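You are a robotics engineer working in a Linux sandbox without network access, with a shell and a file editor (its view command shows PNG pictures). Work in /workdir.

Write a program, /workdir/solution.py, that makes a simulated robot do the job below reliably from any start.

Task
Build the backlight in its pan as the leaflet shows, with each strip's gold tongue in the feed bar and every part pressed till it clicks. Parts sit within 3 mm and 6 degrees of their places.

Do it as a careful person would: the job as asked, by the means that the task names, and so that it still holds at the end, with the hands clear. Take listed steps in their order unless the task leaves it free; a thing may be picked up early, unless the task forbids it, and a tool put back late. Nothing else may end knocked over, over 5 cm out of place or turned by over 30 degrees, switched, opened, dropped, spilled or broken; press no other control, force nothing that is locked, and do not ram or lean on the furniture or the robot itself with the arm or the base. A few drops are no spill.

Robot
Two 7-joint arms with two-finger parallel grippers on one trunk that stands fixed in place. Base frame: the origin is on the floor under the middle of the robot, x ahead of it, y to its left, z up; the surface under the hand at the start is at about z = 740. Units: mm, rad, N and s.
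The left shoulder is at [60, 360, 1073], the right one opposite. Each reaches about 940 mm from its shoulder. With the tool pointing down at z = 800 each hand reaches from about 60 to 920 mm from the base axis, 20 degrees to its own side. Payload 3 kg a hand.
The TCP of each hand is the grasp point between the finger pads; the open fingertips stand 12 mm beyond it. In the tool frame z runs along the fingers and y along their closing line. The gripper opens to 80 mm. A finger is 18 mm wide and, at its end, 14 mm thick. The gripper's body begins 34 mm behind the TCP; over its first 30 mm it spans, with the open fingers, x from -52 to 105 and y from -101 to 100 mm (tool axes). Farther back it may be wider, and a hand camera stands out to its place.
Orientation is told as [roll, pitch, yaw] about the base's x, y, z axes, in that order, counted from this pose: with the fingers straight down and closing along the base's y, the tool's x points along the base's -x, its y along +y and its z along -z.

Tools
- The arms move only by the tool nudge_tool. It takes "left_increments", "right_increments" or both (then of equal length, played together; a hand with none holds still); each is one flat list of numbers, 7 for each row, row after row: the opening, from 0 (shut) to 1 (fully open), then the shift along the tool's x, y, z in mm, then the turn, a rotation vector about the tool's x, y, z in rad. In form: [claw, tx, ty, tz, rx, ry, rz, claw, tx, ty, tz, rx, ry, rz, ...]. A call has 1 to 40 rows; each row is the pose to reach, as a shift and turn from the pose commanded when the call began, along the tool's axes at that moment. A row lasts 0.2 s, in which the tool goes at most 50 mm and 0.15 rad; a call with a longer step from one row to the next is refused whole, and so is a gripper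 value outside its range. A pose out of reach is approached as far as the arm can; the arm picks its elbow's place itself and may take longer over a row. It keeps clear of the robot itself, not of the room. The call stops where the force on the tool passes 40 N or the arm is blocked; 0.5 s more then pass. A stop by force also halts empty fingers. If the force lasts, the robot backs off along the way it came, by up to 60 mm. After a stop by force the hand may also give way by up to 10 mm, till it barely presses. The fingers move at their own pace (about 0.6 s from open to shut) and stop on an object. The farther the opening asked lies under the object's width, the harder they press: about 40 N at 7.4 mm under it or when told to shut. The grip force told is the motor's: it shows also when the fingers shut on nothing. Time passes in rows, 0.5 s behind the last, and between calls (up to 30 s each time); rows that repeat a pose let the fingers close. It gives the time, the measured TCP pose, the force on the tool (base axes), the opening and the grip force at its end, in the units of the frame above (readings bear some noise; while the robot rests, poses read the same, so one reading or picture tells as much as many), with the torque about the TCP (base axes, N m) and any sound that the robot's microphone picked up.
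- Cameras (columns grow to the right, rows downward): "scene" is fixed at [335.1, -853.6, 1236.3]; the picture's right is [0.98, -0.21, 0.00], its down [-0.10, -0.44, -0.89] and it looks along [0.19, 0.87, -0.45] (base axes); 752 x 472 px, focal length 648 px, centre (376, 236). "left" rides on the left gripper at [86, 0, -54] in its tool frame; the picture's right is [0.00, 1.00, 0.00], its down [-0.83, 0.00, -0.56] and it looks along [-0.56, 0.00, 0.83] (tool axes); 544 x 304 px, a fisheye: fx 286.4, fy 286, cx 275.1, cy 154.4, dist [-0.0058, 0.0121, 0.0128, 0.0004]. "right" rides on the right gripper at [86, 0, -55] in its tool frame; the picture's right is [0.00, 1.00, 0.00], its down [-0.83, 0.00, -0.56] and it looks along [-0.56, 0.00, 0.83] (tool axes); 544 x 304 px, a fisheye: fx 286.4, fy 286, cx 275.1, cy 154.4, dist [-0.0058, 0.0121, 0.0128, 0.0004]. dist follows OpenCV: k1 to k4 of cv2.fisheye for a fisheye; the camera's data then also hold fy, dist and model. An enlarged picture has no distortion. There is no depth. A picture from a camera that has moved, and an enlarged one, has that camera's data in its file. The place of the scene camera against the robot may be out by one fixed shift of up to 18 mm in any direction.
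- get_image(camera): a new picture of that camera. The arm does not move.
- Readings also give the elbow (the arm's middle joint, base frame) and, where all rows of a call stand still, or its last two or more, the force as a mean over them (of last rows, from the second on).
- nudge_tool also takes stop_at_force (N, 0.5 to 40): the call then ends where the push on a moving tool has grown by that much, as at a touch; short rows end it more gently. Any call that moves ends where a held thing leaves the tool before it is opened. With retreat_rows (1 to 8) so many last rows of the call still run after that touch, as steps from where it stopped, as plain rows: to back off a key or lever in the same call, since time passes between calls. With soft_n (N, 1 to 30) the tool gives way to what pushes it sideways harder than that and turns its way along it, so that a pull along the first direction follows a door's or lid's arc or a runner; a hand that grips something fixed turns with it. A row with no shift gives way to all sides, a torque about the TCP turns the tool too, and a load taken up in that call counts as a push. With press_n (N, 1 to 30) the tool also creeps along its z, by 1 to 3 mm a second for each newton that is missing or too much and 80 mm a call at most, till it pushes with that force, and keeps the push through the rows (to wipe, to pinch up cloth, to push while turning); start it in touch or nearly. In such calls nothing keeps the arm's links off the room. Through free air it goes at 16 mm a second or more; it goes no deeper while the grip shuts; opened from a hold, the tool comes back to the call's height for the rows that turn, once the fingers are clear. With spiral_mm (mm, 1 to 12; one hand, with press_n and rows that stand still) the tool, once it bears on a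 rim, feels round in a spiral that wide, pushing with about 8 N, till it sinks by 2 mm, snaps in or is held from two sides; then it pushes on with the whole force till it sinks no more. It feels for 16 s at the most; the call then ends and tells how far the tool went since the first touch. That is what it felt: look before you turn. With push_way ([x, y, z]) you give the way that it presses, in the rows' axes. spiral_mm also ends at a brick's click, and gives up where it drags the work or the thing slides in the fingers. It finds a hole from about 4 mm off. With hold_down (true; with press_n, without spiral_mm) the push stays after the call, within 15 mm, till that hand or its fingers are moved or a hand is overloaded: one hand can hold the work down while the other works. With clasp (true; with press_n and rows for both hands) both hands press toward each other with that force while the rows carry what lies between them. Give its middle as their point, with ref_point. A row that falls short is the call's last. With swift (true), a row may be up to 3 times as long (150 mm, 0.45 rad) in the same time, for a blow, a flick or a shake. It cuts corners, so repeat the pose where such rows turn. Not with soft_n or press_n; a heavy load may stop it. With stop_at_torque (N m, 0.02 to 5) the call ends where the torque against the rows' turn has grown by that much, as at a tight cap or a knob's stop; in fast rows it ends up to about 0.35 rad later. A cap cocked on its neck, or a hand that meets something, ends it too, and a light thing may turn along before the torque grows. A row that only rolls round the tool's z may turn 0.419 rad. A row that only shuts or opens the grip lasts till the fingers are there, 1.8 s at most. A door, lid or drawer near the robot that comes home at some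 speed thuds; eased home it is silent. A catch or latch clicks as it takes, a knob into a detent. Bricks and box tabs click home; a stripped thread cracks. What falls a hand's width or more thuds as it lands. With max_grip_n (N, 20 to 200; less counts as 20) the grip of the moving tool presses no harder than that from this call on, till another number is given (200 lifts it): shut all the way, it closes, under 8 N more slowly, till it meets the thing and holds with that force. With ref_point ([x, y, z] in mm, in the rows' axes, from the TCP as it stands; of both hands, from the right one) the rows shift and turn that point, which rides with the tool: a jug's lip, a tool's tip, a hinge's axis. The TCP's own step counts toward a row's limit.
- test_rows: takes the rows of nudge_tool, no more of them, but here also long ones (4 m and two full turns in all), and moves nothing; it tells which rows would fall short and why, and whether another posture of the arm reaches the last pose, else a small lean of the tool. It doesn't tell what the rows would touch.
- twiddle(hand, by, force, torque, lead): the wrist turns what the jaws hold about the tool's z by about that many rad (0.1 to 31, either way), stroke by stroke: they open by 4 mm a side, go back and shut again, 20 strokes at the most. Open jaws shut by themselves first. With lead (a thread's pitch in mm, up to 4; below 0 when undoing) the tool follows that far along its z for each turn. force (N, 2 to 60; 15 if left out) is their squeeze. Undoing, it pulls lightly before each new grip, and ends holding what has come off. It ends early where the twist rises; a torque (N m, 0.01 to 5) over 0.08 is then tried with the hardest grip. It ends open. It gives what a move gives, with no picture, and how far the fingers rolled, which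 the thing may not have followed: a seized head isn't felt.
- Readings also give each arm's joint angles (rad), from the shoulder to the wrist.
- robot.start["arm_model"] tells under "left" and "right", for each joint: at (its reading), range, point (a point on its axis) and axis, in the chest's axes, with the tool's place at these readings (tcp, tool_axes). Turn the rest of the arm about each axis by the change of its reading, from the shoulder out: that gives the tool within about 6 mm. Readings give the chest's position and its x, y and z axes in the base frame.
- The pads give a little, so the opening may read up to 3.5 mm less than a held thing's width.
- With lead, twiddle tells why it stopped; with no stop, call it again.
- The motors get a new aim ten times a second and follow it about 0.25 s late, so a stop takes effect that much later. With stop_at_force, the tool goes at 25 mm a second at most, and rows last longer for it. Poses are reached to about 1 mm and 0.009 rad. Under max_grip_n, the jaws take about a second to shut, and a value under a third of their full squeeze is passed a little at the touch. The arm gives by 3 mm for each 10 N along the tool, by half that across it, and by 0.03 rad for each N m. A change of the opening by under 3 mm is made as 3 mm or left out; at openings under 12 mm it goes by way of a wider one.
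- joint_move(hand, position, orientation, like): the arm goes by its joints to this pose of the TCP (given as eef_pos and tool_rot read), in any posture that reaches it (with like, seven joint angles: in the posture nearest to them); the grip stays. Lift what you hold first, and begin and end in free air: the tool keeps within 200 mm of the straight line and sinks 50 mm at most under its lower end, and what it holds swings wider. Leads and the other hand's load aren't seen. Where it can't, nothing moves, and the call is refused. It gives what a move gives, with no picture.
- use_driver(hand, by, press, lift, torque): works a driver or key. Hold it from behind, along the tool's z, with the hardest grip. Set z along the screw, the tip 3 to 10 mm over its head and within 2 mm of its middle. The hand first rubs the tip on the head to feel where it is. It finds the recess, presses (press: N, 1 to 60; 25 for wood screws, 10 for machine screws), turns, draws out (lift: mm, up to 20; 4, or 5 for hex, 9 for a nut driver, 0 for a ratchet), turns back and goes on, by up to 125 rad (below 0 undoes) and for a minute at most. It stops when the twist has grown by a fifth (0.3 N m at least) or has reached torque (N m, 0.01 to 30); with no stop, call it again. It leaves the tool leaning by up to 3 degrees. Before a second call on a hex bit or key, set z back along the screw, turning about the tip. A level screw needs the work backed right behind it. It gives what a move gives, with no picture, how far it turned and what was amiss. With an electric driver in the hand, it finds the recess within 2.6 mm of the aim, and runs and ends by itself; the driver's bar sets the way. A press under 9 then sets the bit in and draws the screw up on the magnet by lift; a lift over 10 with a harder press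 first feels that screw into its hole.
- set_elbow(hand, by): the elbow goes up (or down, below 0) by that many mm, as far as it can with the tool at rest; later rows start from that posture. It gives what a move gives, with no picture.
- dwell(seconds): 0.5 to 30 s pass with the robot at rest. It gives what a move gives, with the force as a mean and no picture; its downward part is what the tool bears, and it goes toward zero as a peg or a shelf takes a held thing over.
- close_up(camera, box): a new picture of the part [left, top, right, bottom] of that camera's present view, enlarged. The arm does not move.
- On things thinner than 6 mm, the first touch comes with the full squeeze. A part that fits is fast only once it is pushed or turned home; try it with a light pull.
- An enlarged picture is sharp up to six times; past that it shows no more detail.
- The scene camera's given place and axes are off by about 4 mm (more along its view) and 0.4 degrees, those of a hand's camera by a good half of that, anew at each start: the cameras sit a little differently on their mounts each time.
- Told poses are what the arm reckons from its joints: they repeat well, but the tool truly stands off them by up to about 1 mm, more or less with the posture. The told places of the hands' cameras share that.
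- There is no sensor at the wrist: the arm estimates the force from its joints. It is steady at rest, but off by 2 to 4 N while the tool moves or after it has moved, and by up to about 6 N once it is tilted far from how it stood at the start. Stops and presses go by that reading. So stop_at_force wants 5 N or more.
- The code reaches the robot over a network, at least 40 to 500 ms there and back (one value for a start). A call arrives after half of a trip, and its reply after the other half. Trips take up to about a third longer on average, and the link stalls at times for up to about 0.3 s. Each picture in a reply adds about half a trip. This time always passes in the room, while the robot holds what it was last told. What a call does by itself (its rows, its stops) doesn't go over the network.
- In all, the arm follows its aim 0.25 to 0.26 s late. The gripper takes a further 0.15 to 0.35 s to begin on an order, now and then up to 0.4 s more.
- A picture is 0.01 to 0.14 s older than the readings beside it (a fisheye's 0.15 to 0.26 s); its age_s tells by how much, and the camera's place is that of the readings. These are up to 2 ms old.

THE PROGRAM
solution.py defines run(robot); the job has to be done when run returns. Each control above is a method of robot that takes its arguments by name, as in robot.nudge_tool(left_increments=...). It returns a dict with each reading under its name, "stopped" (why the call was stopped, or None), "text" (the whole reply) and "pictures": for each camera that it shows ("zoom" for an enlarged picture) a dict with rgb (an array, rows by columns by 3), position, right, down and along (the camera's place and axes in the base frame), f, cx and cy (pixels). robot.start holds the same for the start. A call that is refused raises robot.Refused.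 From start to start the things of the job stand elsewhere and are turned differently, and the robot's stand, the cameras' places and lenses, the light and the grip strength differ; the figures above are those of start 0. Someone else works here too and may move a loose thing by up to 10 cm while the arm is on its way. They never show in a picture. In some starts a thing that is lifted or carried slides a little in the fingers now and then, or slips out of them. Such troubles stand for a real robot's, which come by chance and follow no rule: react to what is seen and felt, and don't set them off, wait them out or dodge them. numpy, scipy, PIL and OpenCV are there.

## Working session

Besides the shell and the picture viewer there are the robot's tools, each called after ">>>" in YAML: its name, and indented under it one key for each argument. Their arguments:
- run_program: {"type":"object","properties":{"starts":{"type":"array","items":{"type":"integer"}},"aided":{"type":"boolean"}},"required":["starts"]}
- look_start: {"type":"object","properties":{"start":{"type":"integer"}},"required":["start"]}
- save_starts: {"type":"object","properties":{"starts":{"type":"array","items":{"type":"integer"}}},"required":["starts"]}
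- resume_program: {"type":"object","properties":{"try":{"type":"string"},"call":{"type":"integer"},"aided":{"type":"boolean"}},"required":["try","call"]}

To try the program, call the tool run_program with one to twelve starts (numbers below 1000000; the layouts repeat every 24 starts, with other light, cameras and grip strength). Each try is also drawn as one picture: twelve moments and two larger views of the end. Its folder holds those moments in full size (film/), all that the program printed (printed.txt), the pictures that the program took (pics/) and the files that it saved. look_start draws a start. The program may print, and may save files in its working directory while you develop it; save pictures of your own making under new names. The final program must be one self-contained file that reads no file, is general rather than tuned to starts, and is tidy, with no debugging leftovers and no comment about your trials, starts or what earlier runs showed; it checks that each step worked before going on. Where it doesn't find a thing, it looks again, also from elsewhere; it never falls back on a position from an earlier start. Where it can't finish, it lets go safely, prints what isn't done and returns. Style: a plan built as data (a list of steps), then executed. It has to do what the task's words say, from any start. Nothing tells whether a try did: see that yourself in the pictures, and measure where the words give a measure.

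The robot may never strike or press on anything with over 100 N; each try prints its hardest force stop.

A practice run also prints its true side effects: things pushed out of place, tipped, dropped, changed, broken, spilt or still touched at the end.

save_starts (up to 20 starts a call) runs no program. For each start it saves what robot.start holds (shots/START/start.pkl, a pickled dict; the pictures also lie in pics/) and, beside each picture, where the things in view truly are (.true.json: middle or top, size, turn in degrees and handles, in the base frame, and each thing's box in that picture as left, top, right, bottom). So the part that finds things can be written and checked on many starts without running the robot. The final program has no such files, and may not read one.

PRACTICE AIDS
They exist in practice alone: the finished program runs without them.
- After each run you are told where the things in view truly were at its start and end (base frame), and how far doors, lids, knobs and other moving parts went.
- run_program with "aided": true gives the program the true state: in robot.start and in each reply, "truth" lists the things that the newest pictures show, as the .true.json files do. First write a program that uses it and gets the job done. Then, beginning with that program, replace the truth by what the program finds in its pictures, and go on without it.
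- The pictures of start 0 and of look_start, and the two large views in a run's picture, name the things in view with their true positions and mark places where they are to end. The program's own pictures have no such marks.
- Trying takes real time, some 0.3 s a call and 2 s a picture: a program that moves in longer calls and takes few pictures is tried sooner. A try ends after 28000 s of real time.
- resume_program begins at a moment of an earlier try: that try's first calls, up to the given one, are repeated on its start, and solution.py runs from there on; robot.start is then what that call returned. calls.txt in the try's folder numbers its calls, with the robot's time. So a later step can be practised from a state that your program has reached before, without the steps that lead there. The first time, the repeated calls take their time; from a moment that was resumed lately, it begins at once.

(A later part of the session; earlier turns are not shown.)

```bash
cd /workdir && sed -n 546,975p solution.py
```

```text
        colours, seen = view.chart(grid)
        rays = view.camera[:3, 3] - grid
        weight = seen * (100 * rays[..., 2] / (rays ** 2).sum(-1)) ** 2 * rays[..., 2] ** 4 / (rays ** 2).sum(-1) ** 2
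        total, weights = total + weight * feature(colours), weights + weight
    values = total / np.maximum(weights, 1e-12)
    return np.where(weights > 0, values, np.median(values[weights > 0]) if weights.any() else 0).astype(np.float32)


@functools.cache
def kernel(pattern, turn, step):
    half = int(230 / step)
    x, y = np.mgrid[-half:half + 1, -half:half + 1] * step
    marks = pattern(x * np.cos(turn) + y * np.sin(turn), y * np.cos(turn) - x * np.sin(turn))
    spare = half - abs(np.argwhere(marks) - half).max(0)
    marks = marks[spare[0]:len(marks) - spare[0], spare[1]:len(marks) - spare[1]]
    return np.float32((marks > 0) / (marks > 0).sum() - (marks < 0) / (marks < 0).sum())


def spot(view, grid, feature, pattern, turns, least, count=1):
    """Poses on a grid at which a pattern, positive inside and negative round about, best matches a view."""
    values = chart([view], grid, feature)
    along = grid[1, 0] - grid[0, 0]
    scores = np.array([cv2.filter2D(values, -1, kernel(pattern, turn, round(norm(along), 2)),
                                    borderType=cv2.BORDER_REPLICATE) for turn in turns])
    poses = []
    while len(poses) < count and scores.max() > least:
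        turn, *cell = np.unravel_index(scores.argmax(), scores.shape)
        poses.append(frame(grid[tuple(cell)], np.arctan2(along[1], along[0]) + turns[turn]))
        in_line = (abs(apply(inv(poses[-1]), grid)) < (150, 14, 1)).all(-1)
        scores[(abs(np.sin(turns - turns[turn])) < 0.25)[:, None, None] & in_line] = least
    return poses


def best_views(views, points, count=2):
    """The views that show most of the points, from near and from above."""
    def merit(view):
        ray = view.camera[:3, 3] - points.mean(0)
        return view.shows(view.project(points)).mean() ** 3 * ray[2] ** 2 / norm(ray) ** 3

    ranked = sorted(views, key=merit, reverse=True)
    return [view for view in ranked[:count] if merit(view) >= 0.4 * merit(ranked[0])]


def find_pan(view):
    """The rough pose of the pan: a grey oblong with green mat all round it."""
    def pattern(u, v):
        return 1 * within(u, v, (-98, 98), (-153, 153)) + within(u, v, (-110, 110), (-165, 165)) \
            - within(u, v, (-135, 135), (-183, 183))

    grid = level(np.eye(4), (250, 950), (-500, 500), MAT_HEIGHT + 13, 4)
    poses = spot(view, grid, greyness, pattern, np.linspace(-0.5, 0.5, 21), 0.45)
    return next((raised(pose, -13) for pose in poses), None)


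def find_sockets(view, pan):
    """The pose of the pan from its five sockets, near a rough pose."""
    def pattern(u, v):
        radius = np.min([np.hypot(u - x, v - y) for x, y, _ in SOCKETS], 0)
        return 1 * ((radius > 4) & (radius < 7)) - (radius < 2.8)

    grid = level(pan, (-100, 100), (-130, 130), 12, 0.7)
    poses = spot(view, grid, paleness, pattern, np.linspace(-0.12, 0.12, 21), 0.25)
    return next((raised(pose, -12) for pose in poses), None)


def calibration(views, mount, pan):
    """The camera's pose on the hand and the pan's pose that agree with the pads and sockets as seen."""
    fingers = copy.copy(views[0])
    fingers.rgb = np.max([view.rgb for view in views], 0)
    pads, sockets = pad_shape(fingers.opening), socket_shape(SOCKETS)
    x, _ = adjust(lambda x: [(fingers, inv(mount @ frame(x)), pads)], (3, 3, 3), (6, 4, 2, 1))
    mount = mount @ frame(x)
    views[1].camera = views[1].hand_pose @ mount
    pan = find_sockets(views[1], pan)
    if pan is None:
        return None

    def sightings(x):
        to_camera = inv(mount @ twist(x[:6]))
        return [(view, to_camera @ inv(view.hand_pose) @ pan @ twist(x[6:]), sockets) for view in views] \
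            + [(fingers, to_camera, pads)]

    x, share = adjust(sightings, (2, 2, 2, 0.002, 0.002, 0.002, 3, 3, 3, 0, 0, 0.02), (2.5, 2, 1, 0.6, 0.6))
    return (mount @ twist(x[:6]), pan @ twist(x[6:])) if share > 0.5 else None


def best_first(results):
    return sorted(results, key=lambda result: -result[1])


def best_fit(fits, enough=0.8):
    """The first of the fits that is good enough, or else the best."""
    tried = []
    for pose, share in fits:
        if share > enough:
            return pose, share
        tried.append((pose, share))
    return best_first(tried)[0]


def fit_lying(kind, *terms):
    """Fits a part that may lie on its underside or on its side."""
    return best_fit(fit(shape, *terms) for shape in (kind.shape, kind.side_shape) if shape)


def apart(parts, taken):
    """Those of the parts, taken in turn, that are not just further sightings of another."""
    kept = []
    for part in parts:
        gaps = [cKDTree(other.bulk[:, :2]).query(part.bulk[:, :2])[0] for other in taken + kept
                if part.kind in (other.kind, PIN)]
        if all(np.median(gap) > 5 for gap in gaps):
            kept.append(part)
    return kept


def sight_long_parts(kind, pan, views, known):
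    """Yields poses of bars, strips or rails with their shares, first near the known poses and then anywhere."""
    def in_one_view(view, guess):
        sight = facing(guess[:3, 3], view.camera[:3, 3])
        pose, _ = fit(kind.shape, guess, [view], (5, 5, 12, 0.015, 0.015, 0.015), (10, 7, 5, 3), sight)
        return fit(kind.shape, pose, [view], (3, 3, 4, 0.06, 0.08, 0.02), (4, 2.5, 1), levelled(pose))

    def in_all_views(pose):
        chosen = best_views(views, apply(pose, kind.bulk), 3)
        pose, share = fit_lying(kind, pose, chosen, (3, 3, 5, 0.08, 0.04, 0.01), (4, 3, 2, 1.5, 0.8), levelled(pose))
        if pose[2, 3] > pan[2, 3] + 2.5:
            return pose, share
        return fit_lying(kind, frame((*pose[:2, 3], pan[2, 3]), angles(pose)[0]), chosen, (2, 2, 0, 0, 0, 0.01))

    for pose, share in map(in_all_views, known):
        yield pose, share + 0.08
    top, middle = kind.shape[0].solids[0][:, 2].max(), kind.solids[0][:, 0].mean()
    starts = [frame((middle + x, 0, -top), yaw, roll=roll) @ frame((-middle, 0, 0))
              for roll in kind.rolls for x in (0, 15, -15) for yaw in ((0,) if PI in kind.turns else (0, PI))]
    guesses = [(rank, view, guess) for view in views for rank, guess in enumerate(
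        spot(view, mat_level(pan, 16, 2), kind.feature, kind.pattern, np.arange(60) * PI / 60, 0.2, 5))]
    for _, view, guess in sorted(guesses, key=lambda entry: entry[0]):
        place = apply(inv(pan), guess[:3, 3])
        if MAT_X[0] < place[0] < MAT_X[1] - 20 and view.shows(view.project(apply(guess, kind.bulk))).mean() > 0.5:
            pose, share = best_fit(in_one_view(view, guess @ start) for start in starts)
            if share > 0.45:
                ray = view.camera[:3, 3] - pose[:3, 3]
                yield best_fit(in_all_views(shifted(pose, rise * ray / ray[2])) for rise in (0, 7, -7))


def find_long_parts(kind, count, pan, views, known, taken):
    """Up to `count` parts of a kind, either way up, the best match first; clear ones are masked out of the views."""
    def shows_face(pose):
        if kind.face is None:
            return chart(views, level(pose, (-80, 80), (-3, 4), 9, 3), kind.feature).mean() > 0.5
        chosen = best_views(views, apply(pose, kind.bulk), 3)
        return fit([kind.face], pose, chosen, (1, 1, 1, 0, 0, 0), (1.5, 0.8))[1] > 0.5

    def sightings():
        for pose, share in sight_long_parts(kind, pan, views, known):
            yield pose, share * shows_face(pose)
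        for pose, share in sight_long_parts(kind.back, pan, views, []) if kind.back else ():
            yield pose @ OVERTURN, 0.9 * share * (not shows_face(pose))
        for pose, share in sight_long_parts(kind.edgewise, pan, views, []) if kind.edgewise else ():
            yield pose, 0.9 * share * Part(kind, pose).on_edge

    found = []
    for pose, share in sightings() if count else ():
        local = inv(pan) @ pose
        places = apply(local, kind.bulk)
        highest = 33 if in_pan(places).any() else 23 if abs(local[1, 3]) < MAT_Y[1] - 7 else 2
        is_far_wall = kind is RAIL and places[:, 0].min() > 60 and abs(local[1, 3]) < 120  # dark on its inner side
        if share < 0.55 or local[2, 3] - 7 * abs(local[2, 1]) > highest or is_far_wall:
            continue
        found.append((pose, share))
        if share > 0.82:
            for view in views:
                view.hide(pose, kind.solids)
            if sum(share > 0.82 for _, share in found) == count:
                break
    return apart([Part(kind, pose) for pose, _ in best_first(found)], taken)[:count]


def mat_level(pan, height, step):
    return level(pan, (TABLE_EDGE - 20, MAT_X[1] + 90), (MAT_Y[0] - 30, MAT_Y[1] + 30), height, step)


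def blobs(views, grid, feature, least, count):
    """Places of a 1.5 mm grid where a spot of a pin's size stands out, with how much it does."""
    values = chart(views, grid, feature)
    smooth = ndimage.gaussian_filter(values, 1)
    around = [ndimage.shift(smooth, (9.5 * np.cos(a), 9.5 * np.sin(a)), order=0, mode="nearest") for a in ROUND[::2]]
    scores = ndimage.gaussian_filter(values, 2.2) - np.sort(around, 0)[-2]
    summits = (scores == ndimage.maximum_filter(scores, 11)) & (scores > least)
    return best_first(zip(grid[summits], scores[summits]))[:count]


def find_pins(pan, views):
    """Likely places of pins, the likeliest first; each is taken to stand until it is seen from near."""
    found = [blob for height in (12, 5, 6 - MAT_THICKNESS)
             for blob in blobs(views, mat_level(pan, height, 1.5)[:-60], paleness, 0.1, 25)]
    return [Part(PIN, frame(place) @ inv(PIN_MIDDLE)) for place, _ in best_first(found)]


def read_pin(pan, place, views):
    """How a pin stands or lies, from near views of which the first looks straight down on it."""
    def trial(middle, tilt, spread):
        guess = middle @ frame(pitch=tilt) @ inv(PIN_MIDDLE)
        pose, _ = fit(PIN.shape, guess, views, spread, (5, 4, 3, 2, 1), middle)
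        return pose, np.mean([fit(PIN.shape, pose, [view], (1, 1, 1, 0, 0, 0), (1, 0.6))[1] for view in views])

    near = blobs(views[:1], level(frame(place), (-24, 24), (-24, 24), 0, 1.5), paleness, 0.05, 3)
    if not near:
        return None
    place = apply(inv(pan), min(near, key=lambda blob: norm(blob[0] - place) - 30 * blob[1])[0])
    floor = pan @ frame((*place[:2], ground(place)))
    fits = [trial(raised(floor, height) @ PIN_MIDDLE, 0, (3, 3, 1, 0, 0, 0)) for height in (0, HOLDER_TOP - STEM)]
    if best_first(fits)[0][1] < 0.85:
        fits += [trial(floor @ frame((0, 0, height), yaw), tilt, (3, 3, 0, 0, 0, 0.3))
                 for tilt, height in PIN_RESTS for yaw in ROUND[::2]]
    if best_first(fits)[0][1] < 0.75:
        fits += [trial(floor @ frame((0, 0, height), yaw), tilt, (3, 3, 4, 0, 0.2, 0.3))
                 for tilt in (1.2, 2) for height in (9, 16) for yaw in ROUND[::3]]
    pose, share = best_first(fits)[0]
    x, y, z = pose[:3, 2]
    if share < 0.66:
        return None
    return frame(pose[:3, 3]) if is_upright(pose) else frame(pose[:3, 3], np.arctan2(y, x), np.arccos(z))


def find_clutter(pan, views):
    """Points that fill the coloured things beside the mat: slim ones count as tall, wide ones as low."""
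    grid = level(pan, (TABLE_EDGE, 200), (-440, 440), 5 - MAT_THICKNESS, 6)
    beside = abs(apply(inv(pan), grid)[..., 1]) > MAT_Y[1] + 6
    charts = [view.chart(grid) for view in views]
    coloured = np.all([(saturation(colours) > 0.2) | ~seen for colours, seen in charts], 0)
    labels, count = ndimage.label(coloured & beside & np.any([seen for _, seen in charts], 0))
    feet = [grid[labels == label] for label in range(1, count + 1)]
    return np.vstack([np.zeros((0, 3))] + [foot + (0, 0, z) for foot in feet if len(foot) > 2
                                           for z in (np.arange(15, 110, 15) if len(foot) < 90 else (35,))])


def finger_gain(view):
    """The colour balance that makes the white fingers and black pads of the open hand grey."""
    colours, _ = view.chart(apply(view.hand_pose, np.stack(
        [block((-9, -9), sorted((s * 42, s * 52)), (-8, 4), 1) for s in (1, -1)])))
    return colours.mean() / colours.mean((0, 1))


# ---------------------------------------------------------------- one arm

UPPER_ARM, FOREARM, WRIST_BESIDE, WRIST_BEHIND = 327, 393, 88, 207
FOLDED = 235  # how near to the shoulder the wrist may come


class Trouble(Exception):
    """Something went wrong that another attempt may mend."""


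class Arm:
    """Moves one hand and takes its pictures. `pose` is where it is, `aim` where it is told to be."""

    def __init__(self, robot, side):
        self.robot, self.side, self.sign = robot, side, 1 if side == "left" else -1
        self.shoulder = np.add(robot.start["chest position"], robot.start["arm_model"][side]["point"][0])
        self.parking, self.parked_joints = frame((340, 480 * self.sign, 1050)), None
        self.heard_click = False
        self.read(robot.start)
        self.aim, self.opening = self.pose, 80
        self.lens = robot.start["pictures"][side]
        camera = np.eye(4)
        camera[:3] = np.column_stack([self.lens[key] for key in ("right", "down", "along", "position")])
        self.mount, self.gain = inv(self.pose) @ camera, np.ones(3)

    def read(self, reply):
        self.pose = frame(reply[self.side + "_eef_pos"], *reply[self.side + "_tool_rot"][::-1])
        self.width = reply[self.side + "_gripper_width"]
        self.holds = self.width > 0.3
        self.touches = bool(reply.get("stopped"))
        self.fell_short = "out of reach" in reply.get("text", "")
        self.joints = np.array(reply[self.side + "_joint angles"])
        self.wound_up = abs(self.joints[:5:2]).max() > 2.2
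        self.heard_click |= any(sound in str(reply.get("heard")) for sound in ("snap", "click"))

    def easy_yaw(self, pose):
        """The yaw that has the wrist in the middle of its range."""
        x, y, _ = pose[:3, 3] - self.shoulder
        return np.arctan2(y, x) - self.sign * PI / 4

    def posture(self, pose):
        """The distance from the shoulder to the wrist and the wrist's bend, with the elbow on top."""
        x, y, z = (self.shoulder - pose[:3, 3]) @ pose[:3, :3]
        out, up = np.hypot(x, y) - WRIST_BESIDE, z - WRIST_BEHIND
        stretch = np.hypot(out, up)
        corner = np.arccos(np.clip((FOREARM ** 2 + stretch ** 2 - UPPER_ARM ** 2) / (2 * FOREARM * stretch), -1, 1))
        return stretch, 1.36 - corner - np.arctan2(up, out)

    def strain(self, pose):
        """A cost that grows as the arm nears full stretch, full fold, the other arm or the end of its wrist's range."""
        (stretch, bend), wrist = self.posture(pose), apply(pose, (0, 0, WRIST_BEHIND))
        across = norm((wrist - self.shoulder * (1, -1, 1))[:2])
        roll = abs(wrap(angles(pose)[0] - self.easy_yaw(pose)))
        excess = [(stretch - 612) / 45, (FOLDED + 15 - stretch) / 22, (-0.35 - bend) / 0.07, (290 - across) / 45,
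                  (-self.sign * wrist[1] - 50) / 130, (roll - 2.2) / 0.25]
        return (np.maximum(excess, 0) ** 2).sum()

    def route(self, start, goal):
        """Poses from one to another, on a line that bends away from the shoulder where the arm would fold up."""
        def unfolded(pose):
            away = (pose[:3, 3] - self.shoulder) * (1, 1, 0)
            return pose if self.posture(pose)[0] > FOLDED else unfolded(shifted(pose, 4 * away / norm(away)))

        return [*map(unfolded, self.way([goal], 40, 0.12, start)[:-1]), goal]

    def way(self, goals, stride=45, turn=0.13, start=None):
        """Poses along straight lines through the goals; the wrist turns within its range."""
        def coordinates(pose):
            yaw, pitch, roll = angles(pose)
            return np.r_[pose[:3, 3], self.easy_yaw(pose) + wrap(yaw - self.easy_yaw(pose)), pitch, roll]

        poses = []
        ends = [coordinates(pose) for pose in (self.aim if start is None else start, *goals)]
        for a, b in zip(ends, ends[1:]):
            count = int(max(norm((b - a)[:3]) / stride, norm((b - a)[3:]) / turn)) + 1
            poses += [frame(c[:3], *c[3:]) for c in np.linspace(a, b, count + 1)[1:]]
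        return poses

    def rows(self, poses):
        """The rows for a series of poses; their turns run on past half a turn."""
        numbers, last = [], np.zeros(3)
        for pose in poses:
            change = inv(self.aim) @ pose
            turn = turn_of(change)
            last = min(turn, turn * (1 - 2 * PI / max(norm(turn), 1e-9)), key=lambda way: norm(way - last))
            numbers += [self.opening / 80, *(change[:3, 3] * (-1, 1, -1)), *(last * (-1, 1, -1))]
        return {self.side + "_increments": [float(number) for number in numbers]}

    def reaches(self, goals):
        return "every row is in reach" in self.robot.test_rows(**self.rows(self.way(goals, 400, 1.0)))["text"]

    def move(self, *goals, stride=45, rest=0, opening=None, **guard):
        self.opening = self.opening if opening is None else opening
        poses, detours = self.way(goals, stride) + [goals[-1]] * rest, 0
        while poses:
            call, poses = poses[:22], poses[22:]
            reply = self.robot.nudge_tool(**self.rows(call), **guard)
            self.read(reply)
            off = inv(call[-1]) @ self.pose
            astray = reply["stopped"] or norm(off[:3, 3]) > 6 or norm(turn_of(off)) > 0.05
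            self.aim = self.pose if astray or self.fell_short else call[-1]
            if reply["stopped"]:
                raise Trouble(f"the {self.side} arm was {reply['stopped']}")
            if astray and poses:
                detours += 1
                if detours > 2:
                    raise Trouble(f"the {self.side} arm does not get to its goal")
                poses = self.way(poses, stride)

    def untangle(self):
        """Gives the parked arm the posture that it had when it was first parked."""
        if self.parked_joints is None:
            self.parked_joints = self.joints
        elif abs(self.joints - self.parked_joints).max() > 0.7:
            self.read(self.robot.joint_move(hand=self.side, position=self.parking[:3, 3].tolist(),
                                            orientation=[0.0, 0.0, 0.0], like=self.parked_joints.tolist()))
            self.aim = self.parking

    def set_fingers(self, opening, gently=False):
        self.move(self.aim, rest=3, opening=opening, max_grip_n=20 if gently else 200)

    def settle(self, goal, tolerance=0.35):
        """Corrects the aim till the hand really stands at the goal."""
        for _ in range(4):
            error = inv(self.pose) @ goal
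            if norm(error[:3, 3] * (1, 1, 0.5)) < tolerance and norm(turn_of(error) * (0.3, 0.5, 1)) < tolerance / 70:
                return
            self.move(self.aim @ error, stride=5, rest=2, stop_at_force=12)
        if norm((self.pose - goal)[:3, 3]) > 2.5:
            raise Trouble(f"the {self.side} arm does not get to its goal")

    def feel_down(self, depth, force, stride=2.0):
        """Goes down by `depth`, or till the push has grown by `force`."""
        reply = self.robot.nudge_tool(**self.rows(self.way([raised(self.aim, -depth)], stride)), stop_at_force=force)
        self.read(reply)
        self.aim = raised(self.aim, (self.pose - self.aim)[2, 3] if self.touches or self.fell_short else -depth)

    def lower(self, goal, least=0.0, force=7):
        """Lines up over a goal and feels down till `least` above it; gives the height at which the hand stops."""
        for stop in (12, least) if (self.pose - goal)[2, 3] > 19 else (least,):
            height = (self.pose - goal)[2, 3]
            self.settle(raised(goal, height))
            self.feel_down(height - stop, force)
            if self.touches:
                break
        return (self.pose - goal)[2, 3]

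    def look(self, at=None, radius=25):
        """A wide view, or one of what lies within `radius` of a point."""
        height, width = self.lens["rgb"].shape[:2]
        centre, half = np.array([self.lens["cx"], height / 2]), 185
        if at is not None:
            ray = apply(inv(self.pose @ self.mount), at)
            bearing = ray[:2] / norm(ray[:2]) * np.arctan2(norm(ray[:2]), ray[2])
            centre = np.clip((self.lens["cx"], self.lens["cy"]) + self.lens["f"] * bearing, 0, (width, height))
            half = self.lens["f"] * np.arctan(radius / norm(ray))
        frame_box = np.clip([centre - half, centre + half], 0, (width, height)).round().astype(int).ravel().tolist()
        picture = self.robot.close_up(camera=self.side, box=frame_box)["pictures"]["zoom"]
        return View(picture, self.pose, self.mount, self.width, self.gain)


# ---------------------------------------------------------------- the workbench

# Places in the pan's frame and leans from which each camera looks its half of the mat over.
LOOKOUTS = ((-185, 220, 200, 0.3), (-185, 50, 200, 0.3), (-170, 140, 290, 0.3),
            (-80, 80, 300, 0.2), (-80, 240, 300, 0.2))
LOOKOUT_OFFSETS = (0, 20, -20)
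TOUCH = 30  # the cost of a pose in which the hand would touch something
PLAY = 6.5  # how much wider than a part the fingers are opened to take it
ATTEMPTS = 8


def eye(camera_place, yaw=0.0, lean=0.0):
    """The pose of a hand whose camera is at the given place."""
    return frame(camera_place, yaw, lean) @ frame(-CAMERA_AT)


def clearance(pose, boxes, points, scale=1):
    """By how much boxes in a hand's frame could grow before they hold one of the points; negative if they do."""
    local = apply(inv(pose), points).T.copy()
    return min((np.maximum(sides[:, :1] - local, local - sides[:, 1:]) * scale).max(0).min(initial=99)
               for sides in np.array(boxes))


class Bench:
```

```bash
cd /workdir && sed -n 976,1400p solution.py
```

```text
    """What is known of the things on the bench, and how the arms get about among them."""

    def __init__(self, robot, plan):
        self.arms = [Arm(robot, "right"), Arm(robot, "left")]
        self.mishaps = (Trouble, robot.Refused)
        self.plan, self.done, self.uncalibrated = plan, [], list(self.arms)
        self.active = self.pan = None
        self.loose, self.maybe_pins, self.clutter = [], [], np.zeros((0, 3))

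    @property
    def seated(self):
        return [Part(step.kind, self.pan @ step.seat) for step in self.done]

    def missing(self, kind):
        return sum(step.kind is kind and step not in self.done for step in self.plan)

    def parts(self, kind):
        return [part for part in self.loose if part.kind is kind]

    def over_pan(self, part):
        return in_pan(apply(inv(self.pan), part.bulk)).any()

    def obstacles(self, but=None):
        return np.vstack([apply(self.pan, FIXTURE_TOPS), self.clutter,
                          *(part.bulk for part in self.loose + self.seated if part is not but)])

    def crowding(self, pose, opening, obstacles, stroke=0):
        """A cost that grows as the fingers or the body of a hand come near to anything, and leaps at a touch."""
        boxes = gripper_boxes(opening, stroke)
        distances = norm(obstacles - pose[:3, 3], axis=1)
        corners = apply(inv(self.pan) @ pose, np.vstack([box(*sides) for sides in boxes]))
        heights = corners[:, 2] - ground(corners)
        fingers = clearance(pose, boxes[:4], obstacles[distances < 70], np.array([[1], [1], [5]]))
        body = min(clearance(pose, boxes[4:], obstacles[distances < 220]), heights[32:].min())
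        return ((max(5 - fingers, 0) / 2) ** 2 + (max(16 - body, 0) / 5) ** 2 + max(-heights[:32].min(), 0)
                + TOUCH * (fingers < 0 or body < 5) + 5 * max(-fingers, 0))

    def travel(self, arm, goal, opening=None, load=()):
        """Goes up, across and down, as low as is safe for the hand and the boxes of its load; with a load, slowly."""
        obstacles = self.obstacles()
        obstacles = obstacles[obstacles[:, 2] > self.pan[2, 3] + 20]
        boxes = [*gripper_boxes(80), *load]
        for height in self.pan[2, 3] + np.arange(55, 220, 8):
            up, over = (raised(pose, max(height - pose[2, 3], 0)) for pose in (arm.aim, goal))
            route = arm.route(up, over)
            if all(clearance(pose, boxes, obstacles) > 14 for pose in route):
                break
        if (opening or 0) > arm.opening and up[2, 3] > arm.aim[2, 3] + 10:
            arm.move(up)
        arm.move(up, *route, over, goal, stride=14 if load else 45, rest=2, opening=opening)

    def hover(self, arm, goal, least, opening=None, load=()):
        """Goes over a goal, at least `least` above it and so that the fingers and their load are in free air."""
        obstacles = self.obstacles()
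        boxes, scale = [*gripper_boxes(opening or arm.width)[:4], *load], np.array([[0.6], [0.6], [1]])
        height = next((h for h in range(least, 50, 2) if clearance(raised(goal, h), boxes, obstacles, scale) > 5), 50)
        self.travel(arm, raised(goal, height), opening, load)

    def unwind(self):
        """Parks the arms if one has wound a joint nearly to its end."""
        if any(arm.wound_up for arm in self.arms):
            self.use(None)

    def handiest(self, pose):
        """Takes the arm for which a pose is easiest into use."""
        self.unwind()
        self.use(min(self.arms, key=lambda arm: arm.strain(pose) + 0.7 * (arm is not self.active)))
        return self.active

    def use(self, arm):
        """Parks every arm but this one."""
        for other in self.arms:
            if other is not arm and norm((other.pose - other.parking)[:3, 3]) > 40:
                self.travel(other, other.parking)
                other.untangle()
        self.active = arm

    def near_view(self, arm, pose, place):
        """A view of a place from a pose of the hand, or from as far above it as the things round about demand."""
        obstacles = self.obstacles()
        while clearance(pose, gripper_boxes(60), obstacles) < 12:
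            pose = raised(pose, 6)
        self.travel(arm, pose, opening=60)
        view = arm.look(place, 35)
        for part in self.seated:
            view.hide(part.pose, part.kind.solids)
        return view

    def view_from(self, arm, place, yaw=0.0, lean=0.0):
        self.use(arm)
        self.travel(arm, self.pan @ eye(place, yaw, lean), opening=80)
        return arm.look()

    def locate_pan(self):
        for arm in self.arms:
            arm.move(shifted(arm.aim, (min(400 - arm.aim[0, 3], 0), 0, 20)), arm.parking)
            arm.untangle()
        for arm, y in itertools.product(self.arms, (-40, 150, -200)):
            arm.move(frame((470, y, 1070), pitch=0.1), rest=2)
            view = arm.look()
            view.rgb *= finger_gain(view)
            self.pan = find_pan(view)
            if self.pan is not None:
                self.active = arm
                return
            arm.move(arm.parking)
        raise Trouble("the pan is not to be seen")

    def calibrate(self, arm):
        """Finds how the camera sits on the hand, its colour balance, and the pan's exact pose."""
        side = arm.sign
        views = [self.view_from(arm, *where) for where in (
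            ((0, 130 * side, 170), -side * PI / 2), ((-60, 0, 210), 0, 0.3),
            ((-70, -110 * side, 170), side), ((-120, 0, 170),))]
        found = calibration(views, arm.mount, self.pan)
        if found is None:
            raise Trouble("the pan's sockets are not to be seen")
        arm.mount, self.pan = found
        colours, seen = views[1].chart(level(self.pan, (-90, 90), (-145, 145), 5, 4))
        arm.gain = arm.gain * 160 / np.median(colours[seen], 0)

    def get_bearings(self):
        if self.pan is None:
            self.locate_pan()
        while self.uncalibrated:
            self.calibrate(self.uncalibrated[0])
            self.uncalibrated.pop(0)

    def refit_pan(self, views, spread, reaches, about=None):
        """The pan's pose, if the views show it by its rim and the marks of its seats; keeps track of its place."""
        marks = [patch for step in self.plan for patch in (step.filled if step in self.done else step.empty)]
        pan, share = fit(RIM_SHAPE + marks, self.pan, views, spread, reaches, about)
        if share < 0.3:
            return None
        self.pan = raised(pan, (self.pan - pan)[2, 3])
        return pan

    def survey(self, turn):
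        """Lists what is loose on the mat; while a part is missing, looks again from elsewhere."""
        for offset in np.roll(LOOKOUT_OFFSETS, -turn):
            self.look_over(offset)
            if len(self.loose) == len(self.plan) - len(self.done):
                break

    def look_over(self, offset):
        views = []
        for arm in sorted(self.arms, key=lambda arm: arm is not self.active):
            views += [self.view_from(arm, (x + offset, y * arm.sign + offset, z), 0, lean)
                      for x, y, z, lean in LOOKOUTS]
        if self.refit_pan(views, (4, 4, 0, 0, 0, 0.02), (8, 5, 3, 2, 1)) is None:
            self.locate_pan()
            raise Trouble("the pan is no longer where it was seen")
        self.clutter = find_clutter(self.pan, views)
        found = []
        for kind in (RAIL, STRIP, BAR):
            for view, part in itertools.product(views, self.seated):
                if (part.kind is RAIL) == (kind is RAIL):  # black and pale parts are not taken for each other
                    view.hide(part.pose, part.kind.solids)
            known = [part.pose for part in self.parts(kind)]
            found += find_long_parts(kind, self.missing(kind), self.pan, views, known, self.seated)
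        left_in_pan = [Part(PIN, pin.pose) for pin in self.parts(PIN) if pin.inspected and self.over_pan(pin)]
        pins, count = apart(left_in_pan + find_pins(self.pan, views), found + self.seated), self.missing(PIN)
        self.loose, self.maybe_pins = found + pins[:count], pins[count:count + 8]


# ---------------------------------------------------------------- the steps

@dataclass(eq=False)
class Step:
    """One part and its seat in the pan's frame, with the marks that the seat shows when empty and when filled."""
    kind: Kind
    seat: np.ndarray
    empty: list = ()
    filled: list = ()
    aside: tuple = (0, 0, 0)  # how far from the seat the held part has a plain background to be measured against

    def __str__(self):
        return f"{self.kind.name} at ({self.seat[0, 3]:.0f}, {self.seat[1, 3]:.0f}) of the pan"


def strip_step(x):
    seat = frame((x, -2, 11.5), PI / 2)
    leds = replace(LED_DISCS, solids=[apply(seat, disc) for disc in LED_DISCS.solids])
    return Step(STRIP, seat, rib_shape(x), [leds])


PLAN = [Step(BAR, frame((0, 126, 7.9))),
        *(strip_step(x) for x in RIBS),
        *(Step(PIN, frame(socket - (0, 0, 7.2)), socket_shape([socket])) for socket in SOCKETS),
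        *(Step(RAIL, frame((0, 151.5 * side, 18)), aside=(0, 30 * side, 0)) for side in (1, -1))]

MEETING = frame((560, 0, 1000))  # where one hand passes a part to the other

# Shifts that are tried in turn when a part does not drop into its seat.
MISSES = ((0, 0), (0.6, 0), (-0.6, 0), (0, 0), (1.2, 0), (-1.2, 0), (0.3, 1.2), (-0.3, -1.2), (2.4, 0), (-2.4, 0))

# A rail's way into its close seat: shift toward the end that is nearer to the hand, height, and dip of that end.
THREADING = ((-1.5, 15, 0.04), (-1.5, 8, 0.04), (1.8, 8, 0.04), (1.8, 4.2, 0), (0, 4.2, 0))


@dataclass(eq=False)
class Carry:
    """A part on its way: the hand's pose in the part's frame, and the pose that the part is to get."""
    arm: Arm
    part: Part
    grip: np.ndarray
    goal: np.ndarray

    @property
    def pick(self):
        return self.part.pose @ self.grip

    @property
    def put(self):
        return self.goal @ self.grip

    @property
    def is_held(self):
        """Whether the fingers stand as wide as the part is; they may have turned a canted one onto its edge."""
        part, kind = self.part, self.part.kind
        widest = EDGEWISE_WIDTH if part.on_edge else max(span(kind, self.grip), kind.width) + 2
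        return self.arm.holds and (0 if part.cant else kind.width - 4) < self.arm.width < widest

    @property
    def is_askew(self):
        """Whether a pin has turned sideways and holds the fingers apart."""
        return self.part.kind is PIN and self.arm.width > PIN.width - 0.2

    @property
    def load(self):
        """The box round the part in the hand's frame."""
        bulk = apply(inv(self.grip), self.part.kind.bulk)
        return np.c_[bulk.min(0), bulk.max(0)]

    def square_up(self):
        """Notes that the fingers have turned a canted part flat or, as their opening tells, onto its edge."""
        cant, on_edge = self.part.cant, self.arm.width < EDGEWISE_WIDTH
        turn = frame(roll=(np.copysign(PI / 2, cant) if on_edge else PI * round(cant / PI)) - cant)
        self.part.pose, self.grip = self.part.pose @ turn, inv(turn) @ self.grip
        if self.part.on_edge:
            self.grip[2, 3] = self.arm.width / 2


def by_knob(kind, grip):
    return bool(kind.knobs) and abs(grip[0, 1]) > 0.7


def span(kind, grip):
    """How wide a part is between the fingers."""
    return kind.width + 1 if by_knob(kind, grip) else np.ptp(apply(inv(grip), kind.bulk)[:, 1])


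def grips_of(part):
    """The poses, in the part's frame, in which a hand can take it, with a cost for the less firm ones."""
    if part.fallen:
        return fallen_pin_grips(part)
    if part.on_edge:
        return [(inv(part.pose) @ levelled(part.pose @ grip), abs(grip[:2, 3]) @ (0.05, 0.5))
                for grip in part.look.grips if (part.pose @ grip)[2, 2] > 0]
    pad, side = frame((0, 0, -8)), frame((0, 0, 0.8), roll=-part.cant) @ frame((0, 0, -0.8))
    across = [(side @ raised(grip @ pad @ frame(pitch=lean) @ inv(pad), 4 * abs(lean)),
               norm(grip[:2, 3]) / 20 + (grip - part.kind.grips[0])[2, 3] / 1.5)
              for grip in part.kind.grips for lean in (0, -0.3)]
    return across + [(grip, 5 + abs(grip[:2, 3]) @ (0.05, 0.5)) for grip in part.kind.knobs if not part.overturned]


def fallen_pin_grips(part):
    """Grips near the ground: leaning ones along the pin and upright ones, though not gladly aslant on its ends."""
    middle = part.pose @ PIN_MIDDLE
    heading = np.arctan2(middle[1, 2], middle[0, 2])
    room = middle[2, 3] - part.bulk[:, 2].min() - 1
    ways = [(yaw, lean, 4.5 * np.sin(2 * lean), 0) for yaw in (0, PI) for lean in (-0.4, -0.25, 0.4, 0.75, 0.85)]
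    ways += itertools.product(ROUND, [0], (0, 4.5, -4.5), (0, 4))
    ways += itertools.product((0, PI), [0], (8.5, -8.5), [0])
    found = []
    for yaw, lean, x, rise in ways:
        z = (room - rise - (9 - abs(x)) * abs(np.sin(lean))) / np.cos(lean) - FINGERTIP
        cost = 4 * (abs(np.sin(yaw)) + abs(np.sin(2 * yaw)) + rise) + (x / 5.5) ** 4
        if abs(np.sin(yaw)) > 0.8:  # the pads meet its ends first, and may spin it out
            slant = PIN_MIDDLE[2, 3] * abs(np.cos(yaw))
            cost += slant ** 2 + max(abs(x) + slant - 7, 0) ** 2
        found.append((inv(part.pose) @ frame(middle[:3, 3], heading + yaw, lean) @ frame((-x, 0, -z)), cost))
    return found


def seats_for(kind, seat, grip):
    """The poses in which a part fits a seat, if it is held firmly and so that the camera sees enough of the pan."""
    if kind is PIN:
        return [seat @ frame(yaw=-angles(grip)[0])]
    loose = abs(grip[0, 3]) > 84 or by_knob(kind, grip)
    blind = kind is RAIL and grip[2, 2] < 0.99 and abs(grip[0, 3]) < 30
    return [] if loose or blind else [seat @ frame(yaw=turn) for turn in kind.turns]


def lies_in(part, seat):
    """Whether a loose part lies so in a seat that it only needs pressing."""
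    offsets = [apply(seat @ frame(yaw=turn), part.kind.bulk) - part.bulk for turn in part.kind.turns]
    return any((abs(offset).max(0) < (1.3, 1.3, part.kind.let_go_between[0])).all() for offset in offsets)


def tipped_in(seat, grip, yaw, pitch=0.0, roll=0.0):
    """The pose of a pin that is tilted about the hand's axes with its stem in a seat; let go, it rights itself."""
    return seat @ frame((0, 0, 2.2 + 5.4 * abs(pitch + roll)), yaw, pitch, roll) @ frame((0, 0, -2.2), -angles(grip)[0])


def holder_seats(holders, grip):
    """Poses of a pin with its stem in a holder, tilted so as to spare the hand some lean."""
    _, lean, roll = angles(grip)
    tilts = [tilt for tilt in (0.1, 0.25, 0.4) if -0.7 < lean - np.sign(lean) * tilt < 0.8 and abs(roll) < 0.05]
    return [tipped_in(raised(holder, -STEM), grip, yaw, -np.sign(lean) * tilt)
            for holder in holders for yaw in ROUND[::2] for tilt in tilts]


def lying_poses(spots, grip):
    """Poses of a pin laid on spots with the hand square to them, since the fingers square the pin up."""
    rests = [frame((0, 0, height), pitch=tilt) @ inv(PIN_MIDDLE) for tilt, height in PIN_RESTS]
    skews = [wrap(4 * angles(rest @ grip)[0]) / 4 for rest in rests]
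    return [spot @ frame(yaw=-skew) @ rest for spot in spots for rest, skew in zip(rests, skews)]


class Job(Bench):
    def __init__(self, robot, plan):
        super().__init__(robot, plan)
        self.carry = None
        self.tried = []

    def choose(self, parts, goals_for, limit=np.inf):
        """The easiest way to take one of the parts and bring it to one of the poses `goals_for(grip)`."""
        def effort(pose):
            failures = sum(norm((pose - other)[:3, 3]) < 10 and norm(turn_of(inv(pose) @ other)) < 0.2
                           for other in self.tried)
            return 6 * failures + abs(angles(pose)) @ (0.2, 3, 8) + np.array([arm.strain(pose) for arm in self.arms])

        self.unwind()
        options = []
        for part in parts:
            obstacles = self.obstacles(but=part)
            for grip, cost in grips_of(part):
                pick, width = part.pose @ grip, span(part.kind, grip)
                cost += effort(pick) + self.crowding(pick, width + PLAY, obstacles, 0 if part.fallen else PLAY)
                for goal in goals_for(grip) if min(cost) < limit else ():
                    put = raised(goal @ grip, max(part.kind.let_go_between[0], 1.5))
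                    costs = cost + effort(put) + self.crowding(put, width, obstacles)
                    tilt = np.arccos(min(goal[2, 2], 1))
                    costs += 8 * tilt + 4 * tilt ** 2 + norm((pick - put)[:3, 3]) / 500
                    options += [(total + 0.3 * (arm is not self.active), Carry(arm, part, grip, goal))
                                for total, arm in zip(costs, self.arms) if total < limit]
        options.sort(key=lambda option: option[0])
        for _ in range(30):
            if not options:
                break
            cost, carry = options.pop(0)
            self.use(carry.arm)
            there = [raised(carry.pick, 50), carry.pick]
            if carry.arm.reaches(there + [raised(carry.put, 50), carry.put]):
                return carry
            if not carry.arm.reaches(there):
                options = [(cost, other) for cost, other in options
                           if other.arm is not carry.arm or other.grip is not carry.grip]
        return None

    def inspect_pin(self, pin):
        """Looks at a pin from near and strikes it off if there is none; after the last, less likely places follow."""
        place = (pin.pose @ PIN_MIDDLE)[:3, 3]
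        poses = [eye(place + (-12, 0, 135), lean=0.3), eye(place + (-105, 0, 115))]
        arm, stem_up = self.handiest(poses[0]), pin.pose[2, 2] < -0.5
        pin.pose, pin.inspected = read_pin(self.pan, place, [self.near_view(arm, pose, place) for pose in poses]), True
        others = [part for part in self.parts(PIN) if part.inspected and part is not pin]
        if pin.pose is None or not apart([pin], others + [part for part in self.seated if part.kind is PIN]):
            self.loose.remove(pin)
            if self.maybe_pins and not self.parts(PIN):
                self.loose.append(self.maybe_pins.pop(0))
        elif stem_up and not pin.fallen:  # on its tip, a pin has much the same outline as on its stem
            pin.pose = pin.pose @ PIN_MIDDLE @ frame(pitch=PI) @ inv(PIN_MIDDLE)

    def check_place(self, carry):
        """Sees from just above whether a part is still there and where exactly, unless something hides it."""
        part, kind = carry.part, carry.part.kind
        middle = (part.pose @ PIN_MIDDLE)[:3, 3] if kind is PIN else None
        if kind is PIN:
            sight = facing(middle, apply(carry.arm.pose, CAMERA_AT))
            if clearance(sight, [((-15, 4), (-5, 5), (10, 100))], self.obstacles(but=part)) < 0:
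                return
        spread = (1.5, 1.5, 0.6, 0, 0, 0) if kind is PIN else (3, 3, 1, 0.003, 0.005, 0.015)
        pose, share = fit_lying(part.look, part.pose, [carry.arm.look(middle)], spread, (5, 3, 2, 1, 0.6),
                                frame(part.pose[:3, 3]))
        if share < (0.3 if part.cant else 0.5):
            self.loose.remove(part)
            raise Trouble(f"the {kind.name} is no longer where it was seen")
        part.pose = pose

    def reach_round(self, carry):
        """Feels down round a part with the fingers a little wider than it."""
        arm, kind = carry.arm, carry.part.kind
        self.hover(arm, carry.pick, 28, span(kind, carry.grip) + PLAY)
        self.tried.append(carry.pick)
        self.check_place(carry)
        self.maybe_pins = []
        height = arm.lower(carry.pick)
        if height > 2.5:
            raise Trouble(f"the fingers met something on their way down to the {kind.name}")
        if arm.touches:
            arm.move(raised(arm.aim, 0.7))

    def pick_up(self, carry):
        self.reach_round(carry)
        arm, part, kind, opening = carry.arm, carry.part, carry.part.kind, carry.arm.opening
        carry.grip = inv(part.pose) @ arm.pose @ frame((0, (inv(arm.pose) @ carry.pick)[1, 3], 0))
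        try:
            arm.set_fingers(0, gently=part.fallen)
            if not carry.is_held:
                raise Trouble(f"the fingers did not get hold of the {kind.name}")
        except Trouble:
            arm.set_fingers(opening)
            raise
        self.carry = carry
        if part.cant and not by_knob(kind, carry.grip):
            carry.square_up()
        arm.move(raised(arm.aim, 25), stride=5, stop_at_force=15)

    def measure_hold(self):
        """Sees how the part sits in the fingers, slid or not; gives the view with the part masked out."""
        carry, arm, kind = self.carry, self.carry.arm, self.carry.part.kind
        if not carry.is_held:
            raise Trouble(f"the {kind.name} has slipped")
```

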